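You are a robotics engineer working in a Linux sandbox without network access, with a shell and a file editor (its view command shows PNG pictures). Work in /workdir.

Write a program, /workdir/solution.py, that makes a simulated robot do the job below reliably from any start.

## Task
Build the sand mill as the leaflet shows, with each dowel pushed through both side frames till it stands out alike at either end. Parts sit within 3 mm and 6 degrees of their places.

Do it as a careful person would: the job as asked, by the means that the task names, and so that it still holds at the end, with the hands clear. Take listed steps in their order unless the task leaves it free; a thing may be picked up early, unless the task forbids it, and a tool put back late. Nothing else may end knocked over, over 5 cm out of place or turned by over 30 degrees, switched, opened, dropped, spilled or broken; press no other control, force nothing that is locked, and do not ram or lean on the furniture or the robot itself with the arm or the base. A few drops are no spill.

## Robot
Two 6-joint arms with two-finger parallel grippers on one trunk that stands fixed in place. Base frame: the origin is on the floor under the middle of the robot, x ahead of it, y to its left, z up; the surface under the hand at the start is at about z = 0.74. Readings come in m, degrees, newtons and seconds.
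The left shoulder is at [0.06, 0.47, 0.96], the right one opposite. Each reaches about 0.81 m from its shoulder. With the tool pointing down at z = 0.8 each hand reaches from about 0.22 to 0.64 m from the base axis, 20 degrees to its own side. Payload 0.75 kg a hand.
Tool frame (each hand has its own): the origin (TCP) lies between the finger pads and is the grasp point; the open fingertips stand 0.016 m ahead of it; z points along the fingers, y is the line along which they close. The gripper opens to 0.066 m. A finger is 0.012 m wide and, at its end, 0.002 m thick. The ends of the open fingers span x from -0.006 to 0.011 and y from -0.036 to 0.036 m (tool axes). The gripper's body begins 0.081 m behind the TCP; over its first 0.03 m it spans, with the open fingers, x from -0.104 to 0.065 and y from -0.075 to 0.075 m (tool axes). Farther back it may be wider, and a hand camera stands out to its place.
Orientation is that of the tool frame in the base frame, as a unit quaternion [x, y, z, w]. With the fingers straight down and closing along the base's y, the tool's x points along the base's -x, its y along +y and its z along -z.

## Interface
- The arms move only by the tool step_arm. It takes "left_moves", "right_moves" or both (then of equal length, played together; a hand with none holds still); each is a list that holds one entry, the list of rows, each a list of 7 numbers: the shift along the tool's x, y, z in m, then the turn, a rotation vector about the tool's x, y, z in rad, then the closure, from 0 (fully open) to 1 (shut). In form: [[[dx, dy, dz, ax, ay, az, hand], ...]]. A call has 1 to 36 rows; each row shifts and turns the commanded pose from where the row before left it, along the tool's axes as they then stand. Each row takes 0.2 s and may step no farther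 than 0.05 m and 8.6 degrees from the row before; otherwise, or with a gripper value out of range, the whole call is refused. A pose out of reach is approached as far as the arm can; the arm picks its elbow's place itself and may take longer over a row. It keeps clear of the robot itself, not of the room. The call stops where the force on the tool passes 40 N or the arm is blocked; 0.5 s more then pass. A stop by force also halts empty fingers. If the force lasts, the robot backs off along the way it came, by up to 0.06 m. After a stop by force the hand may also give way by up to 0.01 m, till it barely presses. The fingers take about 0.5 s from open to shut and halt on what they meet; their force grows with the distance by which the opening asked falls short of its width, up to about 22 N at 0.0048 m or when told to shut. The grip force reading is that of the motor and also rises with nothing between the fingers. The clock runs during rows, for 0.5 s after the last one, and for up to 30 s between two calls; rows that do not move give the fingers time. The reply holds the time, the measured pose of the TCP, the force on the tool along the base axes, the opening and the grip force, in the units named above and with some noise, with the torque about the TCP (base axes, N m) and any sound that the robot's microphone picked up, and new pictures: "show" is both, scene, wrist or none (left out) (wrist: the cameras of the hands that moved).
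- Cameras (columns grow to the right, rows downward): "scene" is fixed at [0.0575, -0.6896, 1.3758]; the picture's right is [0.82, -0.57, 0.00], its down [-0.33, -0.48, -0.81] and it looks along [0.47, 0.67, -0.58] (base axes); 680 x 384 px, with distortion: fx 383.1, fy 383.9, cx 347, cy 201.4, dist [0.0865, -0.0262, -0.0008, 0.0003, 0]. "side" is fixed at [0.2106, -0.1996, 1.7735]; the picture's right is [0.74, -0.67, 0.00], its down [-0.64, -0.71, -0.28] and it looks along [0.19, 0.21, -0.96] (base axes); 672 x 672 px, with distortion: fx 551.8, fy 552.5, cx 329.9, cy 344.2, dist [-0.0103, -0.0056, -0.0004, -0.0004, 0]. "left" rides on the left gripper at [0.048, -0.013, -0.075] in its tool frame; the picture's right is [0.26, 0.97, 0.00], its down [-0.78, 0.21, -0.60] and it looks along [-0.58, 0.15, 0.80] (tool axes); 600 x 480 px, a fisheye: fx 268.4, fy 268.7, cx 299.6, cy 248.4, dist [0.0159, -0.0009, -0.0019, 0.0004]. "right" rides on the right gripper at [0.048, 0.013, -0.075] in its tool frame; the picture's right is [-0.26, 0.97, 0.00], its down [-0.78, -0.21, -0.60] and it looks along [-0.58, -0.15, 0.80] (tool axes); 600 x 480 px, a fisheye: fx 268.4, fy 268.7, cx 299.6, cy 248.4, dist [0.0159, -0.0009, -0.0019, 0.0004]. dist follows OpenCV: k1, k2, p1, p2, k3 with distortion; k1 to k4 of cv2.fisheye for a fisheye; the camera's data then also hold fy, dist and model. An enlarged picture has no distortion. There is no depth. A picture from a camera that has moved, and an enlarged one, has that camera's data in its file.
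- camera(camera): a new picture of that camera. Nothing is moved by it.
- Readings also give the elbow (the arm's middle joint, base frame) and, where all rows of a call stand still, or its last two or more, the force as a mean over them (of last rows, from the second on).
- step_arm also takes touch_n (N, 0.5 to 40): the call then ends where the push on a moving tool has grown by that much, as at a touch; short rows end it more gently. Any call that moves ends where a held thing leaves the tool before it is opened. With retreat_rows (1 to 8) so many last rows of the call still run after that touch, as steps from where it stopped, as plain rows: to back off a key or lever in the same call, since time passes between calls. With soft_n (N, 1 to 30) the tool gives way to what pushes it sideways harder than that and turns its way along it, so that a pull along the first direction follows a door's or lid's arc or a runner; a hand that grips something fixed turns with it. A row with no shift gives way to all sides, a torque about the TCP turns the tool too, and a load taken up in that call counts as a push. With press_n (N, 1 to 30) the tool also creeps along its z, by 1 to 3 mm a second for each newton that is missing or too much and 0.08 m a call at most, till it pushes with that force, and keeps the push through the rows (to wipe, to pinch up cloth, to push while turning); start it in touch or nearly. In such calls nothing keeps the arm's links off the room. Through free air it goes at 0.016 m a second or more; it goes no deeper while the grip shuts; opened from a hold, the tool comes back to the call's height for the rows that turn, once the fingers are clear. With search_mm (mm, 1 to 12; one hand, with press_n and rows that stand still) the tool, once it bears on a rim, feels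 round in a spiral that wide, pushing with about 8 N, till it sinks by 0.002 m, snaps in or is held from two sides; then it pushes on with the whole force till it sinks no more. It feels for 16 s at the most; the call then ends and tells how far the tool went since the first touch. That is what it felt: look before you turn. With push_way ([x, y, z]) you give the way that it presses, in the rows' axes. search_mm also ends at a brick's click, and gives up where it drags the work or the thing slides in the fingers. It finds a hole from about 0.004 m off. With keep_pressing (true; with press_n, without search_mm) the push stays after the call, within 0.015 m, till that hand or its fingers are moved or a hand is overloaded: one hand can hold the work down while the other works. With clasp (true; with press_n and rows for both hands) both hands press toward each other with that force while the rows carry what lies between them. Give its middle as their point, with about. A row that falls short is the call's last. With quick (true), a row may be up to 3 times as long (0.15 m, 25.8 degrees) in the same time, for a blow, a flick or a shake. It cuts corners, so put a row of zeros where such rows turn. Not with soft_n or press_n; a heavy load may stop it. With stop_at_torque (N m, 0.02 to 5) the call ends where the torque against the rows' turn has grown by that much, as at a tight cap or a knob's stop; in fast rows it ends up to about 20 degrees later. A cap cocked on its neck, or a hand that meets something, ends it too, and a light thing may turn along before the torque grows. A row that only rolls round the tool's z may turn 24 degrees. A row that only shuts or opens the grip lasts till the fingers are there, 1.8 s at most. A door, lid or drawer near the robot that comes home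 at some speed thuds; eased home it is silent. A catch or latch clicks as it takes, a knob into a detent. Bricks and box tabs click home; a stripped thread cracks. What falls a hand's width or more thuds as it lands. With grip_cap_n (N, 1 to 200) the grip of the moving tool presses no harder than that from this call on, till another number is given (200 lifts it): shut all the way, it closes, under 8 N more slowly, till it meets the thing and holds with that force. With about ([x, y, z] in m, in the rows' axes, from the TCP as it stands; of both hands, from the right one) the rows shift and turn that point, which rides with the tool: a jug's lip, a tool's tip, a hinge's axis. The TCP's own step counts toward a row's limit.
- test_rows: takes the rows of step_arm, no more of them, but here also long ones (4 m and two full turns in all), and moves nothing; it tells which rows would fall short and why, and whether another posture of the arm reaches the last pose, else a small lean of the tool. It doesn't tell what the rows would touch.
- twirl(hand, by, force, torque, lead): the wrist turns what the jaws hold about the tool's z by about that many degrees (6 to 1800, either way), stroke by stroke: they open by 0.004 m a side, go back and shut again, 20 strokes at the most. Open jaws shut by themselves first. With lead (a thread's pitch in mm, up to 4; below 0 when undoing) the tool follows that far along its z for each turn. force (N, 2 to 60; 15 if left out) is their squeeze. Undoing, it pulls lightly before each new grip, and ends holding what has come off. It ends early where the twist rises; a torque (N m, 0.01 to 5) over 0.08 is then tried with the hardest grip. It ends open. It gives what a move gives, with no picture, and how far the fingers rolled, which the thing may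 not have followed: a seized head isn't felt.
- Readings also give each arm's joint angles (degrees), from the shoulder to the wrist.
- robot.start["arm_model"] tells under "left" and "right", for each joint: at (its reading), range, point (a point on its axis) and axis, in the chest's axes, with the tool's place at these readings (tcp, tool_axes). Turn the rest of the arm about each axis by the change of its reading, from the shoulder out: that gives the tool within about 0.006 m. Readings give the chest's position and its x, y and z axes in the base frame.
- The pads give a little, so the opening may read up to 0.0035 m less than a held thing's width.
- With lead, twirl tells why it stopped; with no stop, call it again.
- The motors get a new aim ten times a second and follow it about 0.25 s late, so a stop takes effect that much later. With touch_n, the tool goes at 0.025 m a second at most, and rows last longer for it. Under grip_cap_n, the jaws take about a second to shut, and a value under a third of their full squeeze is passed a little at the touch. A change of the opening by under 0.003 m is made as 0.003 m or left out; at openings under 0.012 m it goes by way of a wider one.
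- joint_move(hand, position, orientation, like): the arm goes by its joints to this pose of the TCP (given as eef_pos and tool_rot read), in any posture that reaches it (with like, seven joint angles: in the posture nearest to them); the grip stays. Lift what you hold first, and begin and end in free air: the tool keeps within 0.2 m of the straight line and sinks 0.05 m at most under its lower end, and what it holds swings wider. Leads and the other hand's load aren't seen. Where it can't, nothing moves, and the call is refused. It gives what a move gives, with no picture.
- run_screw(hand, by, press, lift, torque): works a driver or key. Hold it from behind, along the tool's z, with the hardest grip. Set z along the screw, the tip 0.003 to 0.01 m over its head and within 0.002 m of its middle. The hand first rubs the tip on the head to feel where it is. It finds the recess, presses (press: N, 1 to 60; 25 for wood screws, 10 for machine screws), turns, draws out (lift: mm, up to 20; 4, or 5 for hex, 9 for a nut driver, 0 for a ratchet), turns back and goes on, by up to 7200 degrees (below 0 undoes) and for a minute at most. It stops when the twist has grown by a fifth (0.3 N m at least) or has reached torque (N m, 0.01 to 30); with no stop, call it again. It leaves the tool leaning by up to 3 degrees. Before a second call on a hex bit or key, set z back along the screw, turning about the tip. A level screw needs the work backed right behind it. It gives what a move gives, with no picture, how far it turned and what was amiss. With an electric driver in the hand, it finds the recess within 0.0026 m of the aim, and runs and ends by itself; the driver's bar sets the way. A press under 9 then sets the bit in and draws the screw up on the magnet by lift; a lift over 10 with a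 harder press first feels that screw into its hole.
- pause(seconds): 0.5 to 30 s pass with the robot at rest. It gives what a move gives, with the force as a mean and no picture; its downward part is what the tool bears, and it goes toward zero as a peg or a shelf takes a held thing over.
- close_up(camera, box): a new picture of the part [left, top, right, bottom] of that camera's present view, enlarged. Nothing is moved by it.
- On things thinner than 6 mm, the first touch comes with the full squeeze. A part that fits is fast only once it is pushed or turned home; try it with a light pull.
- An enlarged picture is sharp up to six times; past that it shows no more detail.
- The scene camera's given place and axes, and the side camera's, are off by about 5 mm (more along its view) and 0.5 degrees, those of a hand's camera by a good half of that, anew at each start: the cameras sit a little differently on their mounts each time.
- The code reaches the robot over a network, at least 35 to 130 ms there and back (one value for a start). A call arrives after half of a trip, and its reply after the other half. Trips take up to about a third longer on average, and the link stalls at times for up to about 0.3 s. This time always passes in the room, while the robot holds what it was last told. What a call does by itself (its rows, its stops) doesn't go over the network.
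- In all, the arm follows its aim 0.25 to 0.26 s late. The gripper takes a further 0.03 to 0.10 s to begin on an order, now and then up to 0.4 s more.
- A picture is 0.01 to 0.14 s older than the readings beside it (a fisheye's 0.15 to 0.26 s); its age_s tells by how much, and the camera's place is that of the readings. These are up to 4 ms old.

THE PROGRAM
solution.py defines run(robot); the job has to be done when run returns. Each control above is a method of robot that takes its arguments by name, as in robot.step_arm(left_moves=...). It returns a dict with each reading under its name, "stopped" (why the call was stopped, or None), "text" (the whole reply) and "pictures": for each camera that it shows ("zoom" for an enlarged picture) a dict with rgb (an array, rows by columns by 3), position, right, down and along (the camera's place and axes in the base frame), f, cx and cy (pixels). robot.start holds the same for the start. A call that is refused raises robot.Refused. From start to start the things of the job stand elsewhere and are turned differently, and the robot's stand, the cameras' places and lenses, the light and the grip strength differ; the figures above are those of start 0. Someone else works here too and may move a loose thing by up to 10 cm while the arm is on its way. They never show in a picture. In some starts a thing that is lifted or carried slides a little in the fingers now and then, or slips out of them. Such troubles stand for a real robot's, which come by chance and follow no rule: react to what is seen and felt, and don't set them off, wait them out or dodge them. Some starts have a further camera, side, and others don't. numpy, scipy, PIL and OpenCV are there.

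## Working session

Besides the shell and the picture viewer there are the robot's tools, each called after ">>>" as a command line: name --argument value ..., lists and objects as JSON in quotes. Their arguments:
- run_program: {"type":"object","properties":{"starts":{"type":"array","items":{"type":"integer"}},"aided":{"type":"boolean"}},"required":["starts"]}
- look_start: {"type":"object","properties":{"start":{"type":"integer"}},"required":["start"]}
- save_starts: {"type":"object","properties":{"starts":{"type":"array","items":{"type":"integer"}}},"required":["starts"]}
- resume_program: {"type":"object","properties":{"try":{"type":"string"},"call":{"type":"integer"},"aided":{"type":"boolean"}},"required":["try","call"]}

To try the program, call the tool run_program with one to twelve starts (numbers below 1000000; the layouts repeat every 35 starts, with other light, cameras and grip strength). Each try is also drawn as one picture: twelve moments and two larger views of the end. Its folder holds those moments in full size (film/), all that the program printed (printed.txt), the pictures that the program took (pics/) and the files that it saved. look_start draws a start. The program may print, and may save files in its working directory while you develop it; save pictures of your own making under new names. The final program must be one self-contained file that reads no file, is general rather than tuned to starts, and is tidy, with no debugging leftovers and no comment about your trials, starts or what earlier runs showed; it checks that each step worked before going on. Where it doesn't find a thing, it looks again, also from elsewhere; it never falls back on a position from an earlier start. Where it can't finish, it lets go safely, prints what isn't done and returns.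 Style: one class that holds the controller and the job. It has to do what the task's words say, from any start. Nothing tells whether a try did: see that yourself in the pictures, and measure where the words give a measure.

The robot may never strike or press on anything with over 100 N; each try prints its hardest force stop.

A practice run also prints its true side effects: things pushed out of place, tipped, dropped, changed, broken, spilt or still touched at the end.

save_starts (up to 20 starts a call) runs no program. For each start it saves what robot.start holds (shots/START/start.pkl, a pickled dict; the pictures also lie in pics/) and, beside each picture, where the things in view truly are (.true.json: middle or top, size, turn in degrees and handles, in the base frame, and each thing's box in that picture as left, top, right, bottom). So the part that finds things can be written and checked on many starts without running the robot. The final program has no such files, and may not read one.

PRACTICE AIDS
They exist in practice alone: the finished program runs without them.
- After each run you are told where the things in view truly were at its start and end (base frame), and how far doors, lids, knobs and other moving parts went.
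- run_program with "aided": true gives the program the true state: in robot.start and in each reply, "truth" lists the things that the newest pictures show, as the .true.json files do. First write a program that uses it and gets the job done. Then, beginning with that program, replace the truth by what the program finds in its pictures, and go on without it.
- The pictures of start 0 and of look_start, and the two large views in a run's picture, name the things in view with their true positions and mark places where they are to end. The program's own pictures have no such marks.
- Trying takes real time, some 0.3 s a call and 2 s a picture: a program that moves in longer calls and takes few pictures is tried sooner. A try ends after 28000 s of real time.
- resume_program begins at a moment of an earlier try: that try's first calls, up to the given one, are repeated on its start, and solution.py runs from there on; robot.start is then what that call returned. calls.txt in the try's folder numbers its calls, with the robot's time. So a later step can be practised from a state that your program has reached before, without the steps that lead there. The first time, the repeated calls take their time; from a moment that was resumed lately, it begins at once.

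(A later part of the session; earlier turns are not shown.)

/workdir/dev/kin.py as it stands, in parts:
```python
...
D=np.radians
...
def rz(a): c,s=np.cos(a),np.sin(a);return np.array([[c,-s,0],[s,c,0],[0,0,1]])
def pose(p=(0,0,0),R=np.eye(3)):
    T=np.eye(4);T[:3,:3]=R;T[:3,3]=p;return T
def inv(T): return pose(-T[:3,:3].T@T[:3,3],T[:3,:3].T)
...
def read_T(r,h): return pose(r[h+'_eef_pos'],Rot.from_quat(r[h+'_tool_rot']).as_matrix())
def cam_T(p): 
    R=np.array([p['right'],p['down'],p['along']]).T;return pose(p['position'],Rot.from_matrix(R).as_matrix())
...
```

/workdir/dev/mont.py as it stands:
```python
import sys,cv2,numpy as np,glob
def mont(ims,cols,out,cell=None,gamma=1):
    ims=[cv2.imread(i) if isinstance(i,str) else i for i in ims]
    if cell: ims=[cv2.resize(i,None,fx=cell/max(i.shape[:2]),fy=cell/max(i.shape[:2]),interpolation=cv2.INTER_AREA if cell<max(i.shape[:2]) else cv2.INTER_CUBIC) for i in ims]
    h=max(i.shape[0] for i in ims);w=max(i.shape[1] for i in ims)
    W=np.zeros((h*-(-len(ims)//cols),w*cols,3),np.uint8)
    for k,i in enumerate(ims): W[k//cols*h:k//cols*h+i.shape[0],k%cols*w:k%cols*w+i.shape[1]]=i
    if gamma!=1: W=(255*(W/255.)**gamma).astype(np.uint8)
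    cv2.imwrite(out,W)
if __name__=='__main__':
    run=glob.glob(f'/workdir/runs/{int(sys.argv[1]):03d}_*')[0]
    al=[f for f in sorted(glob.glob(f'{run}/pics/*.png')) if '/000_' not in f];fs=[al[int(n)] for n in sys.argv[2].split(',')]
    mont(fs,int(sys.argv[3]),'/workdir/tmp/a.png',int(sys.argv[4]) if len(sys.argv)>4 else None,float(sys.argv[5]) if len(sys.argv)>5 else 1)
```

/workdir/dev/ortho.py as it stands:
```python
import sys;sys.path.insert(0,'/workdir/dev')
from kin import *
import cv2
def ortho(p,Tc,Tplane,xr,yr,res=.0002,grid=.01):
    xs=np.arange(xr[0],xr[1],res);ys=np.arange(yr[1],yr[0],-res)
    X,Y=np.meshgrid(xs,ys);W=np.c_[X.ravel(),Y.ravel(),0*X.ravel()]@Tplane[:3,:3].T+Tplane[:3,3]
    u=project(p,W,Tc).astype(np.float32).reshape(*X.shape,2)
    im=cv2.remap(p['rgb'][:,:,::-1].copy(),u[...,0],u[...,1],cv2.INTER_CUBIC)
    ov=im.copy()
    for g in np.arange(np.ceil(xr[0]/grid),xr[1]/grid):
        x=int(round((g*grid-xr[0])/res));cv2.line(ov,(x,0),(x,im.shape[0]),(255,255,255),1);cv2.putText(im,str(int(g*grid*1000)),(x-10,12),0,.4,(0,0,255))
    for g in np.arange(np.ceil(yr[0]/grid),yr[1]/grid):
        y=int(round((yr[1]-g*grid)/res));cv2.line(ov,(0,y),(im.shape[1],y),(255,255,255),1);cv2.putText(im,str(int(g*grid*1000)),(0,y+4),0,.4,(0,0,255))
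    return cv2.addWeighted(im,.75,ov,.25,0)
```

View /workdir/tmp/a.png

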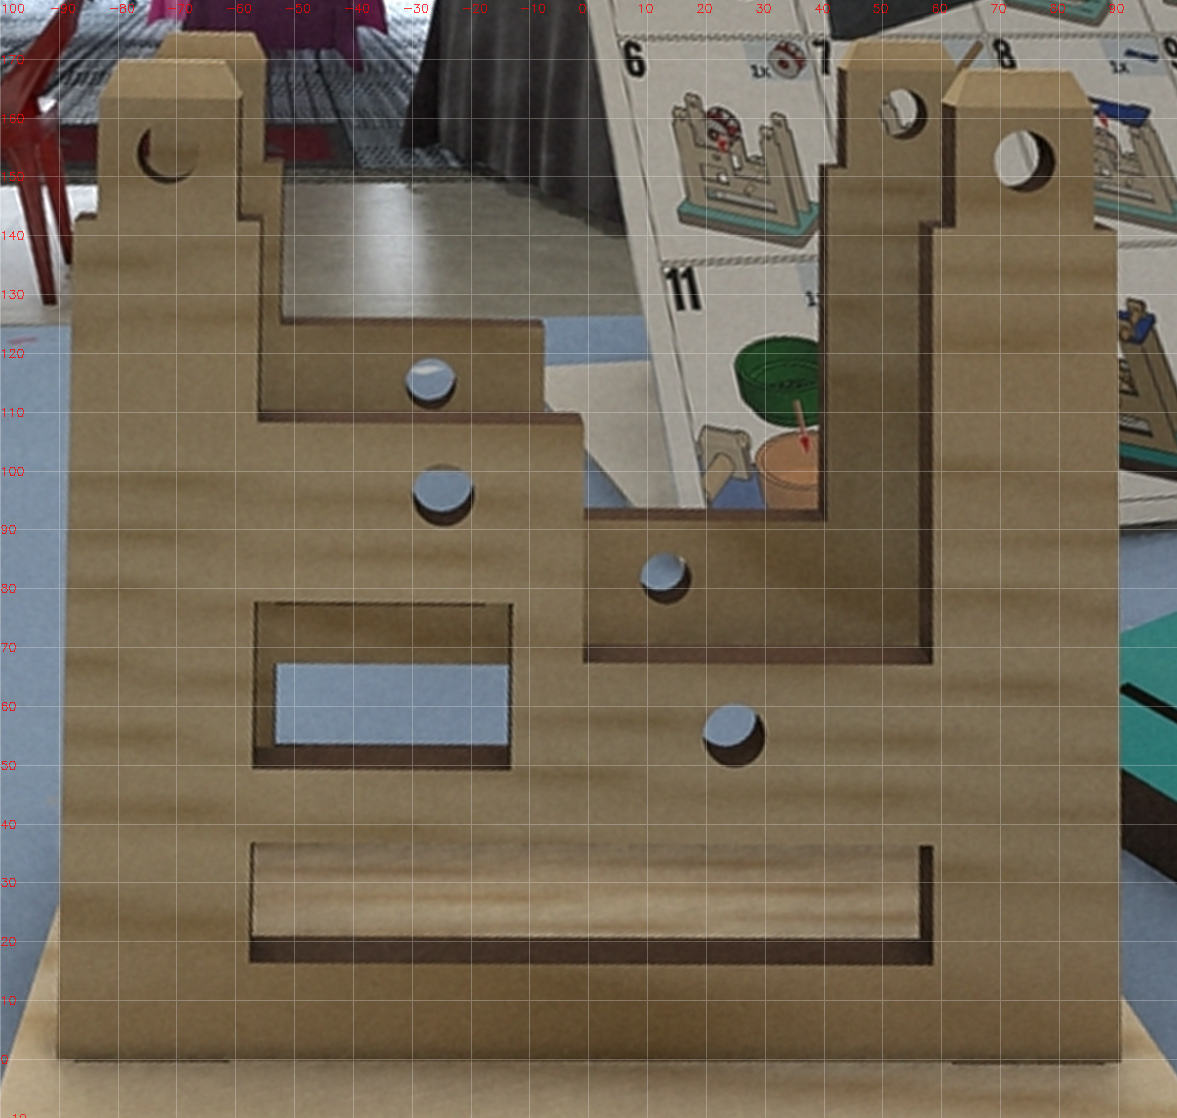

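```bash
cd /workdir
cat > tmp/o2.py <<'EOF'
import sys;sys.path.insert(0,'/workdir/dev')
from ortho import *
from mont import mont
L=pickle.load(open('runs/008_start1/log.pkl','rb'))
a=ortho(L[45],cam_T(L[45]),pose([.551,.055,.758],rz(D(22))),(-.125,.125),(-.075,.075),.0002)
b=ortho(L[49],cam_T(L[49]),pose([.605,-.207,.758],rz(D(-86))),(-.125,.125),(-.055,.055),.0002)
cv2.imwrite('tmp/a.png',np.vstack([a,b]))
EOF
python3 tmp/o2.py
```

```text
(no output)
```

View /workdir/tmp/a.png

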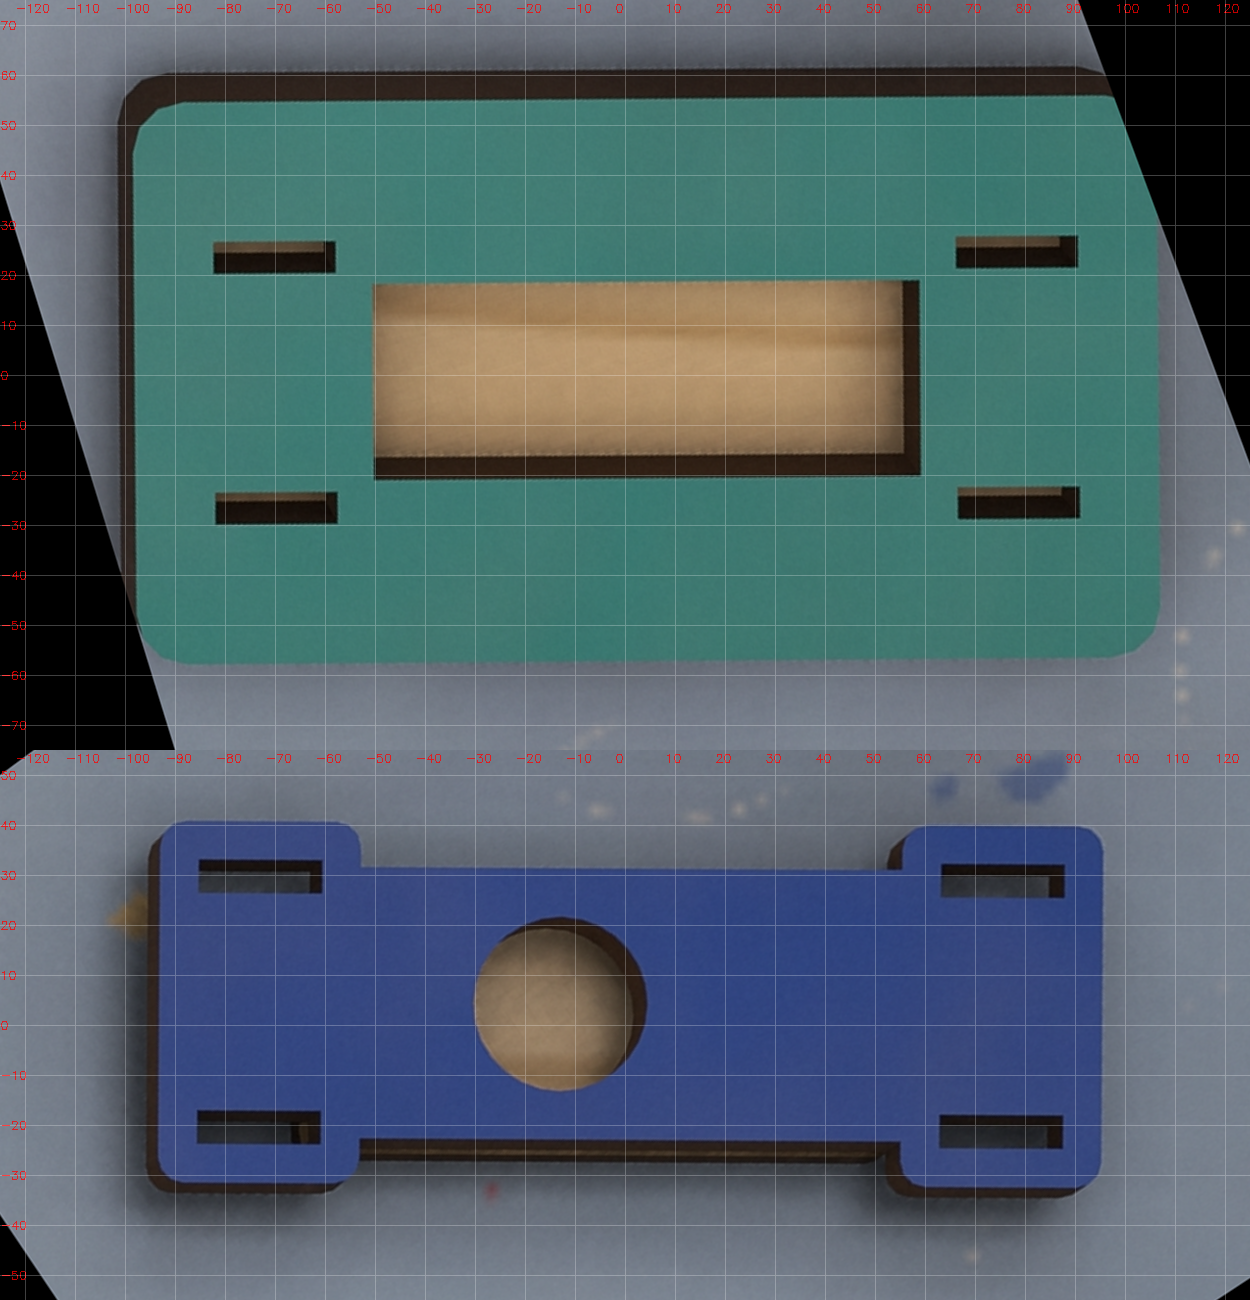

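```bash
cd /workdir; cat > tmp/o3.py <<'EOF'
import sys;sys.path.insert(0,'/workdir/dev')
from ortho import *
L=pickle.load(open('runs/006_start1/log.pkl','rb'))
out=[]
for i,Rp,off in((1,np.array([[1,0,0],[0,0,1],[0,-1,0.]]).T,0),(6,np.array([[0,1,0],[0,0,1],[1,0,0.]]).T,0)):
    p=L[i];Tt=read_T(p['read'],'right')
    print((inv(Tt)@cam_T(p))[:3,3])
    im=ortho(p,cam_T(p),Tt@pose(R=Rp),(-.125,.095) if i==1 else (-.1,.1),(-.23,.03),.00025)
    out.append((255*(im/255.)**.6).astype(np.uint8))
cv2.imwrite('tmp/a.png',np.hstack(out))
EOF
python3 tmp/o3.py
```

```text
[-0.0035  0.2708 -0.0687]
[-0.2712 -0.0002 -0.0693]
```

View /workdir/tmp/a.png

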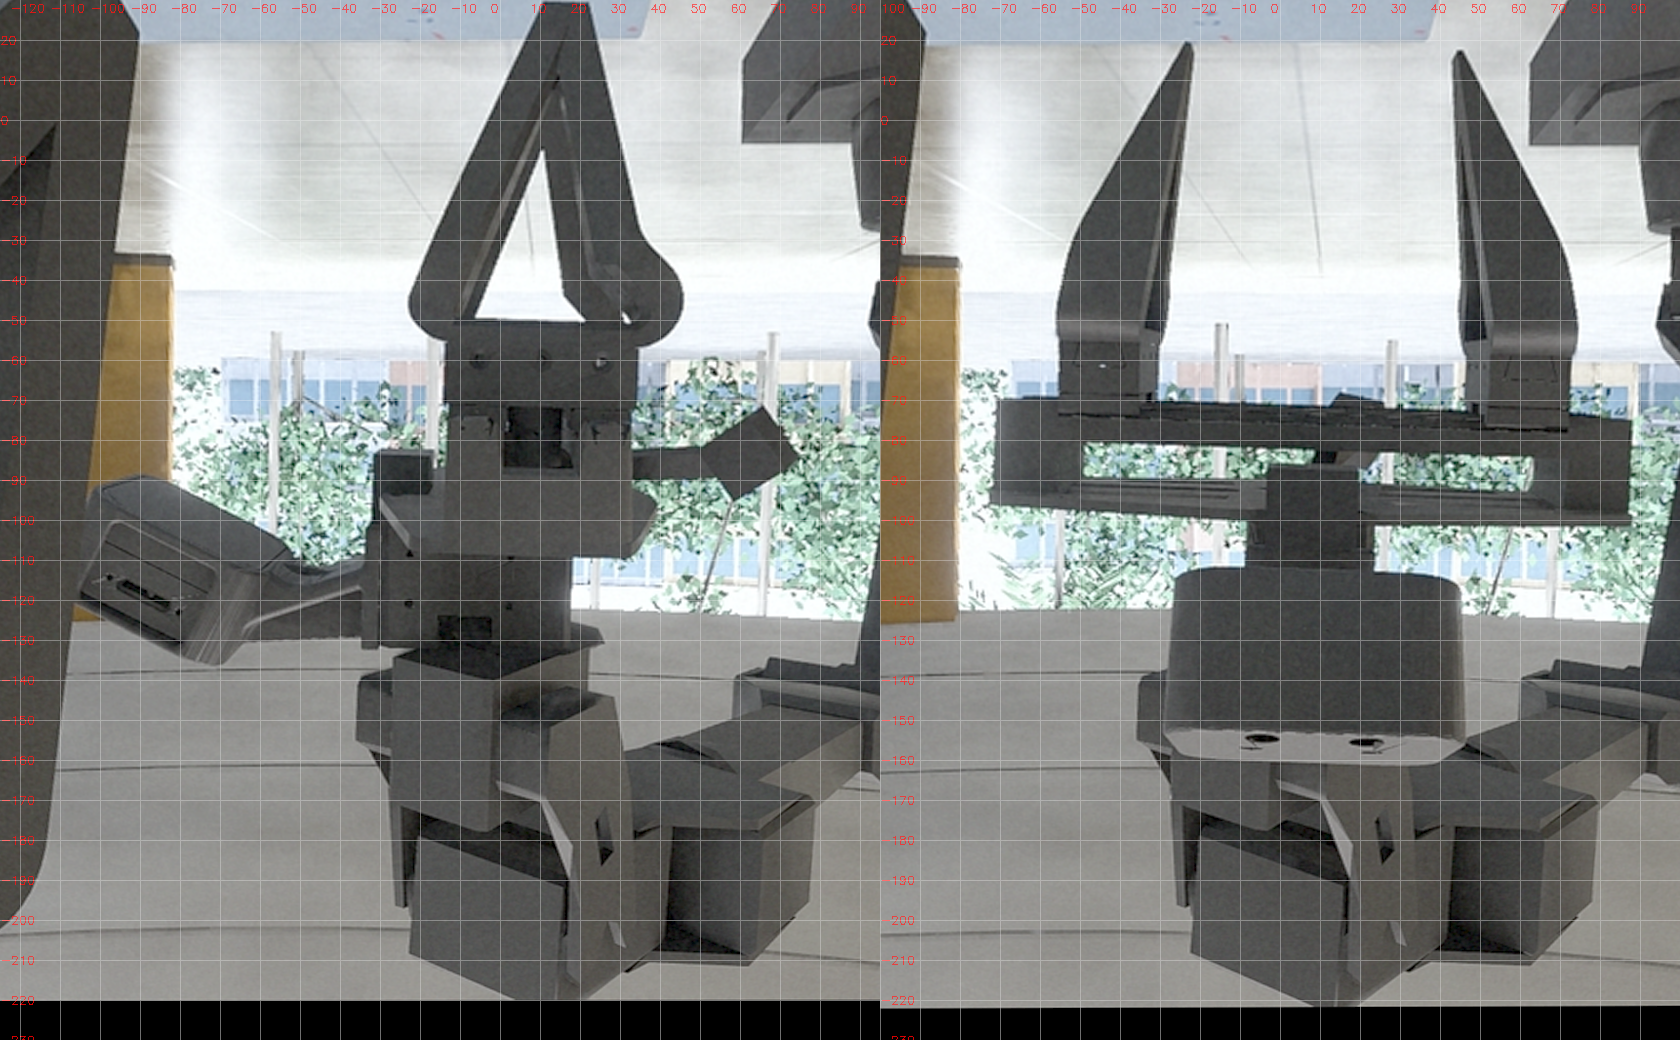

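```bash
cd /workdir
mkdir -p src; cat > src/a_head.py <<'EOF'
import cv2
import numpy as np
from scipy.spatial import ConvexHull
from scipy.spatial.transform import Rotation

cv2.setNumThreads(1)
MM = 1e-3
DEG = np.pi / 180


# ---------------------------------------------------------------- rigid motions

def rx(angle):
    c, s = np.cos(angle), np.sin(angle)
    return np.array([[1, 0, 0], [0, c, -s], [0, s, c]])


def ry(angle):
    c, s = np.cos(angle), np.sin(angle)
    return np.array([[c, 0, s], [0, 1, 0], [-s, 0, c]])


def rz(angle):
    c, s = np.cos(angle), np.sin(angle)
    return np.array([[c, -s, 0], [s, c, 0], [0, 0, 1]])


def pose(place=(0, 0, 0), turn=np.eye(3)):
    T = np.eye(4)
    T[:3, :3], T[:3, 3] = turn, place
    return T


def shift(x=0, y=0, z=0):
    """A pure shift, given in millimetres."""
    return pose((x * MM, y * MM, z * MM))


def inv(T):
    return pose(-T[:3, 3] @ T[:3, :3], T[:3, :3].T)


def apply(T, points):
    return np.asarray(points) @ T[:3, :3].T + T[:3, 3]


def exp(step):
    """The pose of a six-vector of shift and rotation vector."""
    return pose(step[:3], cv2.Rodrigues(np.array(step[3:], float))[0])


def log(T):
    return np.r_[T[:3, 3], Rotation.from_matrix(T[:3, :3]).as_rotvec()]


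def adjoint(T):
    """Maps a small motion given in T's own axes to the axes that T is given in."""
    A = np.zeros((6, 6))
    A[:3, :3] = A[3:, 3:] = T[:3, :3]
    A[:3, 3:] = np.cross(T[:3, 3], T[:3, :3].T).T
    return A


def unit(v):
    return v / np.maximum(np.linalg.norm(v, axis=-1, keepdims=True), 1e-12)


def yaw_of(T):
    return np.arctan2(T[1, 0], T[0, 0])


def spread(mm, degrees):
    """A six-by-six covariance from deviations of place and turn (one value or three each)."""
    return np.diag(np.r_[np.broadcast_to(mm, 3) * MM, np.broadcast_to(degrees, 3) * DEG] ** 2)
EOF
cat > src/b_shapes.py <<'EOF'


# ---------------------------------------------------------------- shapes of the parts
# Drawn in millimetres. A shape has samples of its edges (place, direction, and for each of the
# two faces that meet there its normal, width and material), cones for outlines that depend on
# the view, and convex solids for hiding and for clearance.

TABLE, TEAL, WOOD, BROWN, BLUE, YELLOW, RED, ORANGE, GREEN, WHITE, BEECH, DARK = range(12)
X, Y, Z = np.eye(3)
UPRIGHT = pose(turn=rx(90 * DEG))


def edge_rows(points, along, face_a, face_b):
    columns = [points, along]
    for normal, width, material in (face_a, face_b):
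        columns += [normal, [width], [material]]
    return np.hstack([np.broadcast_to(c, (len(points), np.shape(c)[-1])) for c in columns])


def straight_edge(a, b, face_a, face_b, gap=3.0):
    a, b = np.array(a, float), np.array(b, float)
    count = max(1, round(np.linalg.norm(b - a) / gap))
    share = (np.arange(count)[:, None] + 1) / (count + 1)
    return edge_rows(a + share * (b - a), unit(b - a), face_a, face_b)


def round_edge(centre, radius, face_a, face_b, count=24):
    """A circle about z; each face's normal is given as (outward, upward)."""
    angle = (np.arange(count) + 0.5) * 2 * np.pi / count
    out = np.c_[np.cos(angle), np.sin(angle), 0 * angle]
    faces = [(unit(out * n[0] + Z * n[1]), w, m) for n, w, m in (face_a, face_b)]
    return edge_rows(centre + radius * out, np.cross(Z, out), *faces)


def cut_edges(path, levels, depth, face, side, width=10, gap=3.0):
    """Edges of a flat part along a path that has the material on its left; levels: (z, facing)."""
    rows = []
    for a, b in zip(path, path[1:]):
        out = unit(np.array([b[1] - a[1], a[0] - b[0], 0.0]))
        for z, facing in levels:
            rows.append(straight_edge((*a, z), (*b, z), (Z * facing, width, face), (out, depth, side), gap))
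    return rows


def outline(x0, x1, y0, y1, radius=0):
    if not radius:
        return [(x0, y0), (x1, y0), (x1, y1), (x0, y1), (x0, y0)]
    corners = [(x1 - radius, y0 + radius), (x1 - radius, y1 - radius),
               (x0 + radius, y1 - radius), (x0 + radius, y0 + radius)]
    path = [(x + radius * np.cos(a), y + radius * np.sin(a))
            for k, (x, y) in enumerate(corners) for a in (90 * k + np.arange(-90, 1, 30)) * DEG]
    return path + path[:1]


def window(x0, x1, y0, y1):
    return outline(x0, x1, y0, y1)[::-1]


def block(x0, x1, y0, y1, z0, z1):
    return np.array([(x, y, z) for x in (x0, x1) for y in (y0, y1) for z in (z0, z1)], float)


def turned(*profile, sides=12):
    return np.array([(r * np.cos(a), r * np.sin(a), z)
                     for r, z in profile for a in np.arange(sides) * 2 * np.pi / sides])


def solid(corners):
    """A convex body in metres, as its corners, its planes and a ball around it."""
    planes = np.unique(ConvexHull(corners).equations.round(7), axis=0)
    middle = (corners.min(0) + corners.max(0)) / 2
    return {"corners": corners, "planes": planes, "middle": middle,
            "radius": np.linalg.norm(corners - middle, axis=1).max()}


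def shape(rows, solids, cones=(), stand=np.eye(4)):
    edges = np.vstack(rows) if rows else np.zeros((0, 16))
    for first in (0, 3, 6, 11):
        edges[:, first:first + 3] = edges[:, first:first + 3] @ stand[:3, :3].T
    edges[:, [0, 1, 2, 9, 14]] *= MM
    return {"edges": edges, "cones": cones, "stand": stand,
            "solids": [solid(apply(stand, s) * MM) for s in solids]}


def base_shape():
    rim = outline(-102, 102, -56, 56, 10)
    rows = cut_edges(rim, [(0, 1)], 18, TEAL, BROWN, gap=5) + cut_edges(rim, [(-18, -1)], 18, WOOD, BROWN, gap=10)
    rows += cut_edges(window(-54.6, 54.6, -19.6, 19.6), [(0, 1)], 12, TEAL, BROWN, gap=4)
    for x in (-74, 74):
        for y in (-25, 25):
            rows += cut_edges(window(x - 12.2, x + 12.2, y - 3.2, y + 3.2), [(0, 1)], 6, TEAL, BROWN)
    walls = [(-100, 100, 19.6, 55), (-100, 100, -55, -19.6), (54.6, 101, -50, 50), (-101, -54.6, -50, 50)]
    return shape(rows, [block(*w, -18, 0) for w in walls] + [block(-55, 55, -20, 20, -18, -12)])


def tray_shape():
    rim = outline(-54, 54, -19, 19)
    rows = cut_edges(rim, [(27, 1)], 27, WHITE, WHITE, width=2.5) + cut_edges(rim, [(0, -1)], 27, WHITE, WHITE)
    rows += cut_edges(window(-51.5, 51.5, -16.5, 16.5), [(27, 1)], 24, WHITE, WHITE, width=2.5, gap=5)
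    rows += [straight_edge((x, y, 0), (x, y, 27), (X * np.sign(x), 30, WHITE), (Y * np.sign(y), 30, WHITE))
             for x, y in rim[:4]]
    walls = [(-54, 54, 16.5, 19), (-54, 54, -19, -16.5), (51.5, 54, -19, 19), (-54, -51.5, -19, 19)]
    return shape(rows, [block(*w, 0, 27) for w in walls] + [block(-54, 54, -19, 19, 0, 2.5)])


def frame_shape():
    paths = [[(-86, 161), (-86, 140), (-90, 140), (-90, 0), (-86, 0), (-86, -6)],
             [(-62, -6), (-62, 0), (62, 0), (62, -6)],
             [(86, -6), (86, 0), (90, 0), (90, 140), (86, 140), (86, 161)],
             [(62, 161), (62, 140), (58, 140), (58, 67), (0, 67), (0, 107), (-58, 107),
              (-58, 140), (-62, 140), (-62, 161)],
             window(-58, 58, 16, 36), window(-58, -13, 49, 77)]
    rows = [r for path in paths for r in cut_edges(path, [(3, 1), (-3, -1)], 6, WOOD, BROWN, gap=4)]
    solids = [block(-58, 58, 0, 16, -3, 3), block(-58, 58, 36, 49, -3, 3), block(-13, 58, 49, 67, -3, 3),
              block(-13, 0, 67, 77, -3, 3), block(-58, 0, 77, 107, -3, 3)]
    for x, height in HOLES.values():
        rows += [round_edge((x, height, 3 * s), 5.3, ((0, s), 6, WOOD), ((-1, 0), 6, BROWN), 16) for s in (1, -1)]
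    for x in (-74, 74):
        solids += [block(x - 16, x + 16, 0, 140, -3, 3),
                   np.vstack([block(x - 12, x + 12, -6, 161, -3, 3), block(x - 9, x + 9, -11, 167, -1, 1)])]
        for end, up in ((167, 1), (-11, -1)):
            rows += [straight_edge((x - 9, end, s), (x + 9, end, s), (unit(Z * 3 * s + Y * up), 6, WOOD),
                                   (Y * up, 2, WOOD)) for s in (1, -1)]
    return shape(rows, solids, stand=UPRIGHT)


def deck_shape():
    pad = outline(54, 94, -36, 36, 6)
    half = [(54, -27)] + pad[12:16] + pad[:12] + [(54, 27), (-54, 27)]
    rows = []
    for s in (1, -1):
        path = [(s * x, s * y) for x, y in half]
        rows += cut_edges(path, [(6, 1)], 6, BLUE, BROWN, gap=4) + cut_edges(path, [(0, -1)], 6, WOOD, BROWN, gap=8)
        for y in (-25, 25):
            rows += cut_edges(window(74 * s - 12.3, 74 * s + 12.3, y - 3.3, y + 3.3), [(6, 1)], 6, BLUE, BROWN, 7)
    rows.append(round_edge((-14, 0, 6), 17.3, ((0, 1), 9, BLUE), ((-1, 0), 6, BROWN), 32))
    return shape(rows, [block(-55, 55, -27, 27, 0, 6), block(55, 93, -35, 35, 0, 6), block(-93, -55, -35, 35, 0, 6)])


def turned_shape(profile, rims, material, solids, stand=np.eye(4), rows=()):
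    """A part turned about z. The profile (radius, height) runs up its outside and down its inside."""
    faces = [((z1 - z0, r0 - r1), np.hypot(r1 - r0, z1 - z0), material)
             for (r0, z0), (r1, z1) in zip(profile, profile[1:])]
    rows = list(rows) + [round_edge((0, 0, profile[k][1]), profile[k][0], faces[k - 1], faces[k],
                                    max(16, int(1.6 * profile[k][0]))) for k in rims]
    cones = [(*a, *b, material) for a, b in zip(profile, profile[1:]) if b[1] > a[1] + 2]
    return shape(rows, solids, cones, stand)


def dowel_shape():
    profile = [(0, -48), (3.5, -48), (5, -44), (5, 44), (3.5, 48), (0, 48)]
    return turned_shape(profile, (1, 4), BEECH, [turned(*profile[1:5], sides=8)], UPRIGHT)


def hopper_shape():
    profile = [(0, 0), (15, 0), (17, 3), (17, 12), (19, 12), (27, 30), (27, 44), (24, 44), (24, 30)]
    return turned_shape(profile, (1, 6, 7), ORANGE, [turned(*profile[1:4]), turned(*profile[4:7], sides=16)])


def sieve_shape():
    profile = [(0, 0), (21.5, 0), (23.5, 3), (23.5, 7), (27, 7), (27, 21), (24, 21), (24, 9)]
    return turned_shape(profile, (1, 4, 5, 6), GREEN, [turned(*profile[1:4]), turned(*profile[4:6], sides=16)])


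def wheel_shape(colour):
    rows, solids = [], [turned((9, -20), (9, 20), sides=8)]
    for k in range(8):
        out, across = rz(45 * k * DEG)[:, :2].T
        for s in (1, -1):
            flank, tip = (across * s, 15, colour), (out, 2, colour)
            rows.append(straight_edge(27 * out + s * across - 15 * Z, 27 * out + s * across + 15 * Z, flank, tip, 4))
            rows += [straight_edge(13 * out + s * across + 15 * e * Z, 27 * out + s * across + 15 * e * Z,
                                   flank, (e * Z, 2, colour), 4) for e in (1, -1)]
        solids.append(block(0, 27, -1, 1, -15, 15) @ rz(45 * k * DEG).T)
    profile = [(5.5, -18), (7, -20), (9, -20), (9, 20), (7, 20), (5.5, 18)]
    wheel = turned_shape(profile, (1, 2, 3, 4), colour, solids[:1] + solids[1:], UPRIGHT, rows)
    wheel["cones"] = ()
    return wheel


def board_shape(length, width, thick, radius, height, side=BROWN):
    rim = outline(-length / 2, length / 2, -width / 2, width / 2, radius)
    rows = cut_edges(rim, [(thick, 1), (0, -1)], thick, WOOD, side, gap=6)
    return shape(rows, [block(1 - length / 2, length / 2 - 1, 1 - width / 2, width / 2 - 1, 0, height)])


HOLES = {"low axle": (25, 55), "high axle": (-25, 95), "low pin": (74, 152), "high pin": (-74, 152)}
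SHAPES = {"base": base_shape(), "tray": tray_shape(), "frame": frame_shape(), "deck": deck_shape(),
          "dowel": dowel_shape(), "hopper": hopper_shape(), "sieve": sieve_shape(),
          "yellow": wheel_shape(YELLOW), "red": wheel_shape(RED), "rack": board_shape(196, 96, 18, 8, 18),
          "cradle": board_shape(160, 60, 4, 5, 4)}
EOF
cat > dev/fit0.py <<'EOF'
import sys;sys.path.insert(0,'/workdir/dev')
import pickle
exec(open('/workdir/src/a_head.py').read());exec(open('/workdir/src/b_shapes.py').read());exec(open('/workdir/src/c_vision.py').read())
np.set_printoptions(precision=4,suppress=True,linewidth=200)
def cam_T(p): return pose(p['position'],Rotation.from_matrix(np.array([p['right'],p['down'],p['along']]).T).as_matrix())
def draw(pic,items,scale=2,crop=True):
    im=cv2.resize(pic['rgb'][:,:,::-1],None,fx=scale,fy=scale,interpolation=cv2.INTER_CUBIC);al=[]
    for sh,T,hide in items:
        m=marks(pic,sh,T,hide,10000)
        if m is None: continue
        for u,n in zip(m['pixel'],m['normal']):
            c=(u+.5)*scale-.5;t=np.array([-n[1],n[0]])*2
            cv2.line(im,tuple(((c-t)*16).astype(int)),tuple(((c+t)*16).astype(int)),(255,0,255),1,cv2.LINE_AA,4);al.append(c)
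    if crop and al:
        a=np.maximum(np.min(al,0)-30,0).astype(int);b=(np.max(al,0)+30).astype(int);im=im[a[1]:b[1],a[0]:b[0]]
    return im
EOF
cat > src/c_vision.py <<'EOF'


# ---------------------------------------------------------------- pictures

# Each material's colour beside the table's: log(red / green), log(blue / green), log(brightness);
# first the mean, then the deviation.
COLOURS = np.array([
    [0.00, 0.00, -0.10, 0.06, 0.06, 0.35],
    [-0.55, -0.22, -0.20, 0.25, 0.10, 0.35],
    [0.28, -0.55, -0.05, 0.09, 0.16, 0.50],
    [0.42, -0.28, -0.85, 0.16, 0.15, 0.50],
    [-0.22, 0.48, -0.45, 0.20, 0.18, 0.35],
    [0.35, -1.35, -0.20, 0.12, 0.55, 0.45],
    [1.05, -0.05, -0.60, 0.45, 0.20, 0.45],
    [0.72, -0.95, -0.25, 0.25, 0.45, 0.45],
    [-0.65, -0.80, -0.70, 0.35, 0.30, 0.45],
    [0.12, -0.20, 0.10, 0.06, 0.07, 0.35],
    [0.42, -0.68, -0.15, 0.10, 0.18, 0.40],
    [0.12, -0.15, -1.10, 0.10, 0.10, 0.50]])


def tones(rgb):
    """The three colour measures of each pixel."""
    level = np.log(cv2.GaussianBlur(rgb.astype(np.float32), (0, 0), 0.6) + 10)
    return cv2.transform(level, np.float32([[1, -1, 0], [0, -1, 1], [0.3, 0.5, 0.2]]))


def likeness(tone, material):
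    """From 0 to 1: how well these colours suit the material."""
    model = COLOURS[material].astype(np.float32)
    off = (tone - model[..., :3]) / model[..., 3:]
    return 1 / (1 + np.einsum("...i,...i", off, off) / 8) ** 2


def project(picture, points):
    """Pixels of points that are given in the camera's axes."""
    x, y, z = np.moveaxis(points, -1, 0)
    k = picture.get("dist")
    if picture.get("model") == "fisheye":
        side = np.maximum(np.hypot(x, y), 1e-9)
        angle = np.arctan2(side, z)
        scale = angle * np.polyval([*k[::-1], 1], angle ** 2) / side
        x, y = x * scale, y * scale
    else:
        x, y = x / np.maximum(z, 1e-3), y / np.maximum(z, 1e-3)
        if k is not None:
            r2 = np.minimum(x * x + y * y, 2)
            scale = np.polyval([k[4], k[1], k[0], 1], r2)
            x, y = (x * scale + 2 * k[2] * x * y + k[3] * (r2 + 2 * x * x),
                    y * scale + 2 * k[3] * x * y + k[2] * (r2 + 2 * y * y))
    return np.stack([x * picture["f"] + picture["cx"], y * picture.get("fy", picture["f"]) + picture["cy"]], -1)


def rays(picture, pixels):
    """Unit directions, in the camera's axes, through these pixels."""
    flat = (np.asarray(pixels, float) - [picture["cx"], picture["cy"]]) / [picture["f"], picture.get("fy", picture["f"])]
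    k = picture.get("dist")
    if picture.get("model") == "fisheye":
        angle = seen = np.linalg.norm(flat, axis=-1, keepdims=True)
        for _ in range(3):
            angle = seen / np.polyval([*k[::-1], 1], angle ** 2)
        return np.concatenate([unit(flat) * np.sin(angle), np.cos(angle)], -1)
    true = flat
    for _ in range(0 if k is None else 4):
        true = flat / np.polyval([k[4], k[1], k[0], 1], (true ** 2).sum(-1, keepdims=True))
    return unit(np.concatenate([true, np.ones_like(true[..., :1])], -1))


def in_view(picture, points, border=4):
    pixels = project(picture, points)
    size = np.array(picture["rgb"].shape[1::-1])
    ahead = points[..., 2] > 0.4 * np.linalg.norm(points, axis=-1)
    return ahead & (pixels >= border).all(-1) & (pixels < size - border).all(-1)


def hidden(points, bodies):
    """Which points (camera's axes) lie behind one of the bodies: (solids, pose, margin)."""
    behind = np.zeros(len(points), bool)
    ways = unit(points)
    for solids, T, margin in bodies:
        eye = -T[:3, 3] @ T[:3, :3]
        for body in solids:
            middle = apply(T, body["middle"])
            along = ways @ middle
            near = np.flatnonzero((middle @ middle - along ** 2 < (body["radius"] + max(margin, 0)) ** 2) & ~behind)
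            if not len(near):
                continue
            normals = body["planes"][:, :3]
            rate = points[near] @ T[:3, :3] @ normals.T
            cross = (margin - body["planes"][:, 3] - normals @ eye) / np.where(rate == 0, 1e-12, rate)
            enter = np.where(rate < 0, cross, 0).max(1)
            leave = np.where(rate >= 0, cross, 1).min(1)
            behind[near] = enter < np.minimum(leave, 1)
    return behind


def cone_edges(form, eye):
    """Edge samples along the outlines that a turned part shows to an eye (in the part's axes)."""
    stand = form["stand"][:3, :3]
    eye = eye @ stand / MM
    rows = [form["edges"]]
    for r0, z0, r1, z1, material in form["cones"]:
        slope = (r1 - r0) / (z1 - z0)
        cosine = (r0 + slope * (eye[2] - z0)) / max(np.hypot(eye[0], eye[1]), 1e-6)
        for s in (1, -1) if abs(cosine) < 0.98 else ():
            out, across = rz(np.arctan2(eye[1], eye[0]) + s * np.arccos(cosine))[:, :2].T
            normal = unit(out - slope * Z)
            front, back = (stand @ (normal - 0.2 * s * across), 6 * r0 * MM, material), (
                stand @ (normal + 0.2 * s * across), 0, material)
            line = straight_edge(stand @ (r0 * out + z0 * Z), stand @ (r1 * out + z1 * Z), front, back, 2)
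            line[:, :3] *= MM
            rows.append(line)
    return np.vstack(rows)


def marks(picture, form, T, bodies, most=500):
    """The edge samples that a part at pose T (camera's axes) shows in a picture."""
    eye = -T[:3, 3] @ T[:3, :3]
    edges = cone_edges(form, eye)
    sight = eye - edges[:, :3]
    faces = edges[:, 6:].reshape(-1, 2, 5)
    across = unit(np.cross(edges[:, 3:6], sight))
    facing = np.einsum("ijk,ik->ij", faces[..., :3], sight) > 0
    inward = unit(np.einsum("ijk,ijk->ij", faces[..., :3], faces[:, ::-1, :3])[..., None] * faces[..., :3]
                  - faces[:, ::-1, :3])
    reach = np.einsum("ijk,ik->ij", inward, across) * faces[..., 3]
    width = np.abs(reach) * facing * picture["f"] / np.linalg.norm(sight, axis=1)[:, None]
    points = apply(T, edges[:, :3])
    keep = np.flatnonzero((width.max(1) > 2) & in_view(picture, points))
    keep = keep[~hidden(points[keep], [(form["solids"], T, -0.3 * MM), *bodies])]
    if len(keep) < 8:
        return None
    keep = keep[np.linspace(0, len(keep) - 1, min(most, len(keep))).astype(int)]
    edges, faces, points, width = edges[keep], faces[keep], points[keep], width[keep]
    index, first = np.arange(len(keep)), width.argmax(1)
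    pixel = project(picture, points)
    rate = np.stack([project(picture, points + 1e-5 * axis) - pixel for axis in T[:3, :3].T], -1) / 1e-5
    along = unit(np.einsum("ijk,ik->ij", rate, edges[:, 3:6]))
    normal = np.c_[along[:, 1], -along[:, 0]]
    push = np.einsum("ij,ijk->ik", normal, rate)
    away = -np.sign(np.einsum("ij,ij->i", push, inward[keep, first]))[:, None]
    push, other = push * away, width[index, 1 - first]
    return {"point": edges[:, :3], "pixel": pixel, "normal": normal * away,
            "rate": np.c_[push, np.cross(edges[:, :3], push)],
            "inner": faces[index, first, 4].astype(int),
            "outer": np.where(other > 3, faces[index, 1 - first, 4], -1).astype(int),
            "weight": np.where((other > 0.5) & (other < 2.5), 0.4, 1.0)}


def edge_scores(picture, seen, reach):
    """Across each edge sample, pixel by pixel: how much it looks like that edge, and the exact offset."""
    normal = seen["normal"]
    steps = np.arange(-reach - 3, reach + 4)[None, :, None]
    line = seen["pixel"][:, None] + steps * normal[:, None]
    tone = sum(cv2.remap(picture["tone"], (line + k * (normal[:, ::-1] * [1, -1])[:, None]).astype(np.float32),
                         None, cv2.INTER_LINEAR, borderMode=cv2.BORDER_REPLICATE) for k in (-1.5, 0, 1.5)) / 3
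    level = np.exp(tone @ np.float32([[0.7, -0.3, -0.3], [-0.2, -0.2, 0.8], [1, 1, 1]]))
    change = np.linalg.norm(level[:, 2:] - level[:, :-2], axis=2)
    before, here, after = change[:, 1:-3], change[:, 2:-2], change[:, 3:-1]
    peak = (here >= before) & (here > after)
    offset = np.arange(-reach, reach + 1) + peak * (after - before) / np.maximum(2 * (2 * here - before - after), 1e-6)
    row, at = np.nonzero(peak & (here > 0.02))
    inner = likeness((tone[row, at + 1] + tone[row, at]) / 2, seen["inner"][row])
    outside = (tone[row, at + 5] + tone[row, at + 6]) / 2
    outer = np.where(seen["outer"][row] >= 0, likeness(outside, seen["outer"][row]), 0.6)
    contrast = (here[row, at] / np.linalg.norm(level[row, at + 3], axis=1)) ** 2
    score = np.zeros(here.shape, np.float32)
    score[row, at] = contrast / (contrast + 0.06 ** 2) * np.minimum(2 * inner, 1) * np.minimum(0.15 + 1.7 * outer, 1)
    return score, offset


def soften(score, width):
    """Lets each peak reach sideways, falling off over about that many pixels."""
    soft = score.copy()
    for k in range(1, min(int(2 * width) + 1, score.shape[1])):
        fall = np.float32(np.exp(-0.5 * (k / width) ** 2))
        np.maximum(soft[:, k:], score[:, :-k] * fall, out=soft[:, k:])
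        np.maximum(soft[:, :-k], score[:, k:] * fall, out=soft[:, :-k])
    return soft


def best_step(seen, score, root, dice):
    """The small motion, drawn from the spread root @ root.T, that lays most samples on edges."""
    reach = score.shape[1] // 2
    rate = (seen["rate"] @ root).astype(np.float32)
    rows = np.arange(len(rate)) * score.shape[1]
    mean, scatter = np.zeros(6), 1.3 * np.eye(6)
    for count in (900, 400, 300, 300):
        tries = mean + dice.standard_normal((count, 6)) @ scatter.T
        tries[0] = mean
        width = np.clip(0.2 * np.linalg.norm(rate @ scatter, axis=1).mean(), 1.0, 6.0)
        at = np.clip(np.rint(tries.astype(np.float32) @ rate.T) + reach, 0, 2 * reach).astype(np.int32)
        merit = soften(score, width).ravel()[at + rows].mean(1) - 0.002 * (tries ** 2).sum(1)
        elite = tries[np.argsort(-merit)[:16]]
        mean = elite[0]
        scatter = np.linalg.cholesky(0.5 * np.cov(elite.T) + 0.04 * scatter @ scatter.T)
    return root @ mean


def fit(picture, form, T, doubt, bodies=(), rounds=3):
    """Lays a part onto a picture, from a guess T (camera's axes) with covariance doubt (part's axes).

    Gives the pose, the share of edge samples that were found, their number, and what the edges alone
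    say about a small motion from that pose (information matrix and vector)."""
    dice = np.random.default_rng(0)
    guess, prior = T, np.linalg.inv(doubt)
    root = np.linalg.cholesky(doubt)
    for turn in range(rounds):
        seen = marks(picture, form, T, bodies, 250 if turn < rounds - 1 else 600)
        if seen is None:
            return None
        sway = np.linalg.norm(seen["rate"] @ root, axis=1)
        reach = int(np.clip(3 * np.percentile(sway, 80) + 3, 5, 110))
        score, offset = edge_scores(picture, seen, reach)
        step = best_step(seen, score, root, dice) if reach > 6 else np.zeros(6)
        rate, index, drift = seen["rate"], np.arange(len(score)), log(inv(guess) @ T)
        for width in (2.5, 1.8, 1.3, 1.0, 0.8, 0.7):
            miss = offset - (rate @ step)[:, None]
            pull = score * np.exp(-0.5 * np.minimum((miss / width) ** 2, 50))
            at = pull.argmax(1)
            weight = pull[index, at] * seen["weight"]
            weight = weight / (0.5 ** 2 * max(1, weight.sum() / 40))
            matrix, vector = (rate.T * weight) @ rate, (rate.T * weight) @ offset[index, at]
            step = np.linalg.solve(matrix + prior, vector - prior @ drift)
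        T = T @ exp(step)
        root = np.linalg.cholesky(np.linalg.inv(prior + matrix * 0.003 * 20 ** turn))
    found = score[index, at] * (np.abs(offset[index, at] - rate @ step) < 1.2)
    return {"pose": T, "share": np.average(found, weights=seen["weight"]), "count": len(found),
            "matrix": matrix, "vector": vector - matrix @ step, "seen": seen, "found": found,
            "miss": offset[index, at] - rate @ step}
EOF
cat > tmp/f1.py <<'EOF'
import sys;sys.path.insert(0,'/workdir/dev')
from fit0 import *
from mont import mont
import time
L=pickle.load(open('runs/008_start1/log.pkl','rb'))
def prep(p):
    p['tone']=tones(p['rgb']);ref={'left':[130,146,168],'right':[150,145,155],'side':[130,135,150],'scene':[130,140,160]}[p['cam']]
    p['tone']-=tones(np.full((5,5,3),ref,np.uint8))[2,2]
W=dict(frame=pose([.526,.272,.758],rz(-95*DEG)),hopper=pose([.356,.23,.74]),sieve=pose([.38,.38,.74]),tray=pose([.323,.088,.74],rz(-179*DEG)),base=pose([.551,.055,.758],rz(22*DEG)),
 yellow=pose([.383,-.029,.768],rz(46*DEG)),red=pose([.472,-.129,.768],rz(159*DEG)),deck=pose([.605,-.207,.752],rz(-86*DEG)),cradle=pose([.455,-.27,.74],rz(-90*DEG)),dowels=pose([.332,-.167,.755],rz(-95*DEG)))
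ims=[];R={}
for i in [1,8,10,12,14,16,18,20,22,24,26,28,30,32,35,38,40,42,0,13,23,27]:
    p=L[i];prep(p);tag=p['tag'];sh=SHAPES[tag if tag!='dowels' else 'dowel']
    T=inv(cam_T(p))@W[tag];A=adjoint(inv(T));C=A@spread(5,2)@A.T+spread(1,1)
    t=time.time()
    rs=[fit(p,sh,T@pose(turn=ry(a*DEG)),C+(spread(0,[0,5,0]) if tag in('red','yellow') else 0)) for a in((0,11,22,33) if tag in('red','yellow') else (0,))]
    r=max(rs,key=lambda r:r['share']);R[i]=r
    print(i,tag,'share %.2f n %d t %.2f'%(r['share'],r['count'],time.time()-t),log(T@inv(r['pose']))*[1e3,1e3,1e3,57,57,57])
    ims.append(draw(p,[(sh,r['pose'],[])]))
pickle.dump(R,open('tmp/R.pkl','wb'))
mont(ims[:12],4,'tmp/a.png',480)
EOF
python3 tmp/f1.py
```

```text
1 frame share 0.78 n 489 t 0.04 [-6.0417  6.0514 -2.1332 -1.7022  2.0401 -1.0702]
8 frame share 0.75 n 518 t 0.03 [-5.721   0.8548 -6.6402  0.7076  3.3814 -0.4578]
10 frame share 0.87 n 469 t 0.03 [-6.4778 -1.6217 -1.5838 -2.4504  1.0461 -2.2442]
12 hopper share 0.91 n 81 t 0.02 [-8.5132 -1.1951  1.2028 -2.1296 -0.1597  0.2576]
14 hopper share 0.67 n 126 t 0.02 [-3.2204  3.0284 -1.9466 -1.6594 -1.9655 -2.293 ]
16 sieve share 0.90 n 81 t 0.01 [-4.8952 -1.3781  0.7152 -2.2063  0.0535  0.2868]
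18 sieve share 0.77 n 126 t 0.02 [ 0.1533 -1.8933 -1.7915  2.1704 -0.052  -0.8391]
20 tray share 0.86 n 154 t 0.02 [-8.2087  2.0337  1.5318 -2.5614  2.0659 -1.6388]
22 tray share 0.74 n 208 t 0.03 [ -7.1888  -0.1492 -16.3038  -0.2574   2.5083  -0.942 ]
24 base share 0.93 n 296 t 0.02 [-6.6789  0.4669  1.3194 -2.0181  1.8894 -0.9734]
26 yellow share 0.56 n 106 t 0.08 [-4.7788 -4.6124  5.116   0.3817  2.4203 -1.2383]
28 red share 0.53 n 189 t 0.09 [-4.425  -1.8166  5.3829 -1.791  -0.3993 -1.5574]
30 red share 0.54 n 132 t 0.08 [-5.6753 -7.4329  4.1303 -1.1848  2.8675 -0.395 ]
32 dowels share 0.76 n 110 t 0.01 [-0.3152 -0.5028 -0.6677  0.8797  0.8525 -1.3926]
35 dowels share 0.47 n 110 t 0.01 [ 1.4215  2.8616 -4.4721 -0.579   1.0795 -1.4219]
38 deck share 0.82 n 279 t 0.02 [-5.2592  0.4541  1.2001  0.9484  2.2311 -0.9077]
40 deck share 0.88 n 281 t 0.02 [-8.4437  0.8004  1.7632 -0.5167 -0.04   -1.1266]
42 cradle share 0.95 n 78 t 0.01 [-3.9488  0.0371  1.4409  0.9571  1.9885 -0.6247]
0 frame share 0.81 n 482 t 0.02 [-4.8364  5.8675 -2.1284 -1.9041  1.6034 -1.2739]
13 hopper share 0.86 n 113 t 0.01 [-2.6516  1.0857 -2.4932 -2.3797 -2.0747 -2.398 ]
23 base share 0.92 n 296 t 0.02 [-5.8815  0.6294  1.1434 -2.0839  1.8006 -1.0504]
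27 red share 0.69 n 163 t 0.05 [-3.8366  3.603   7.3324 -0.0179 -0.6737 -1.3722]
```

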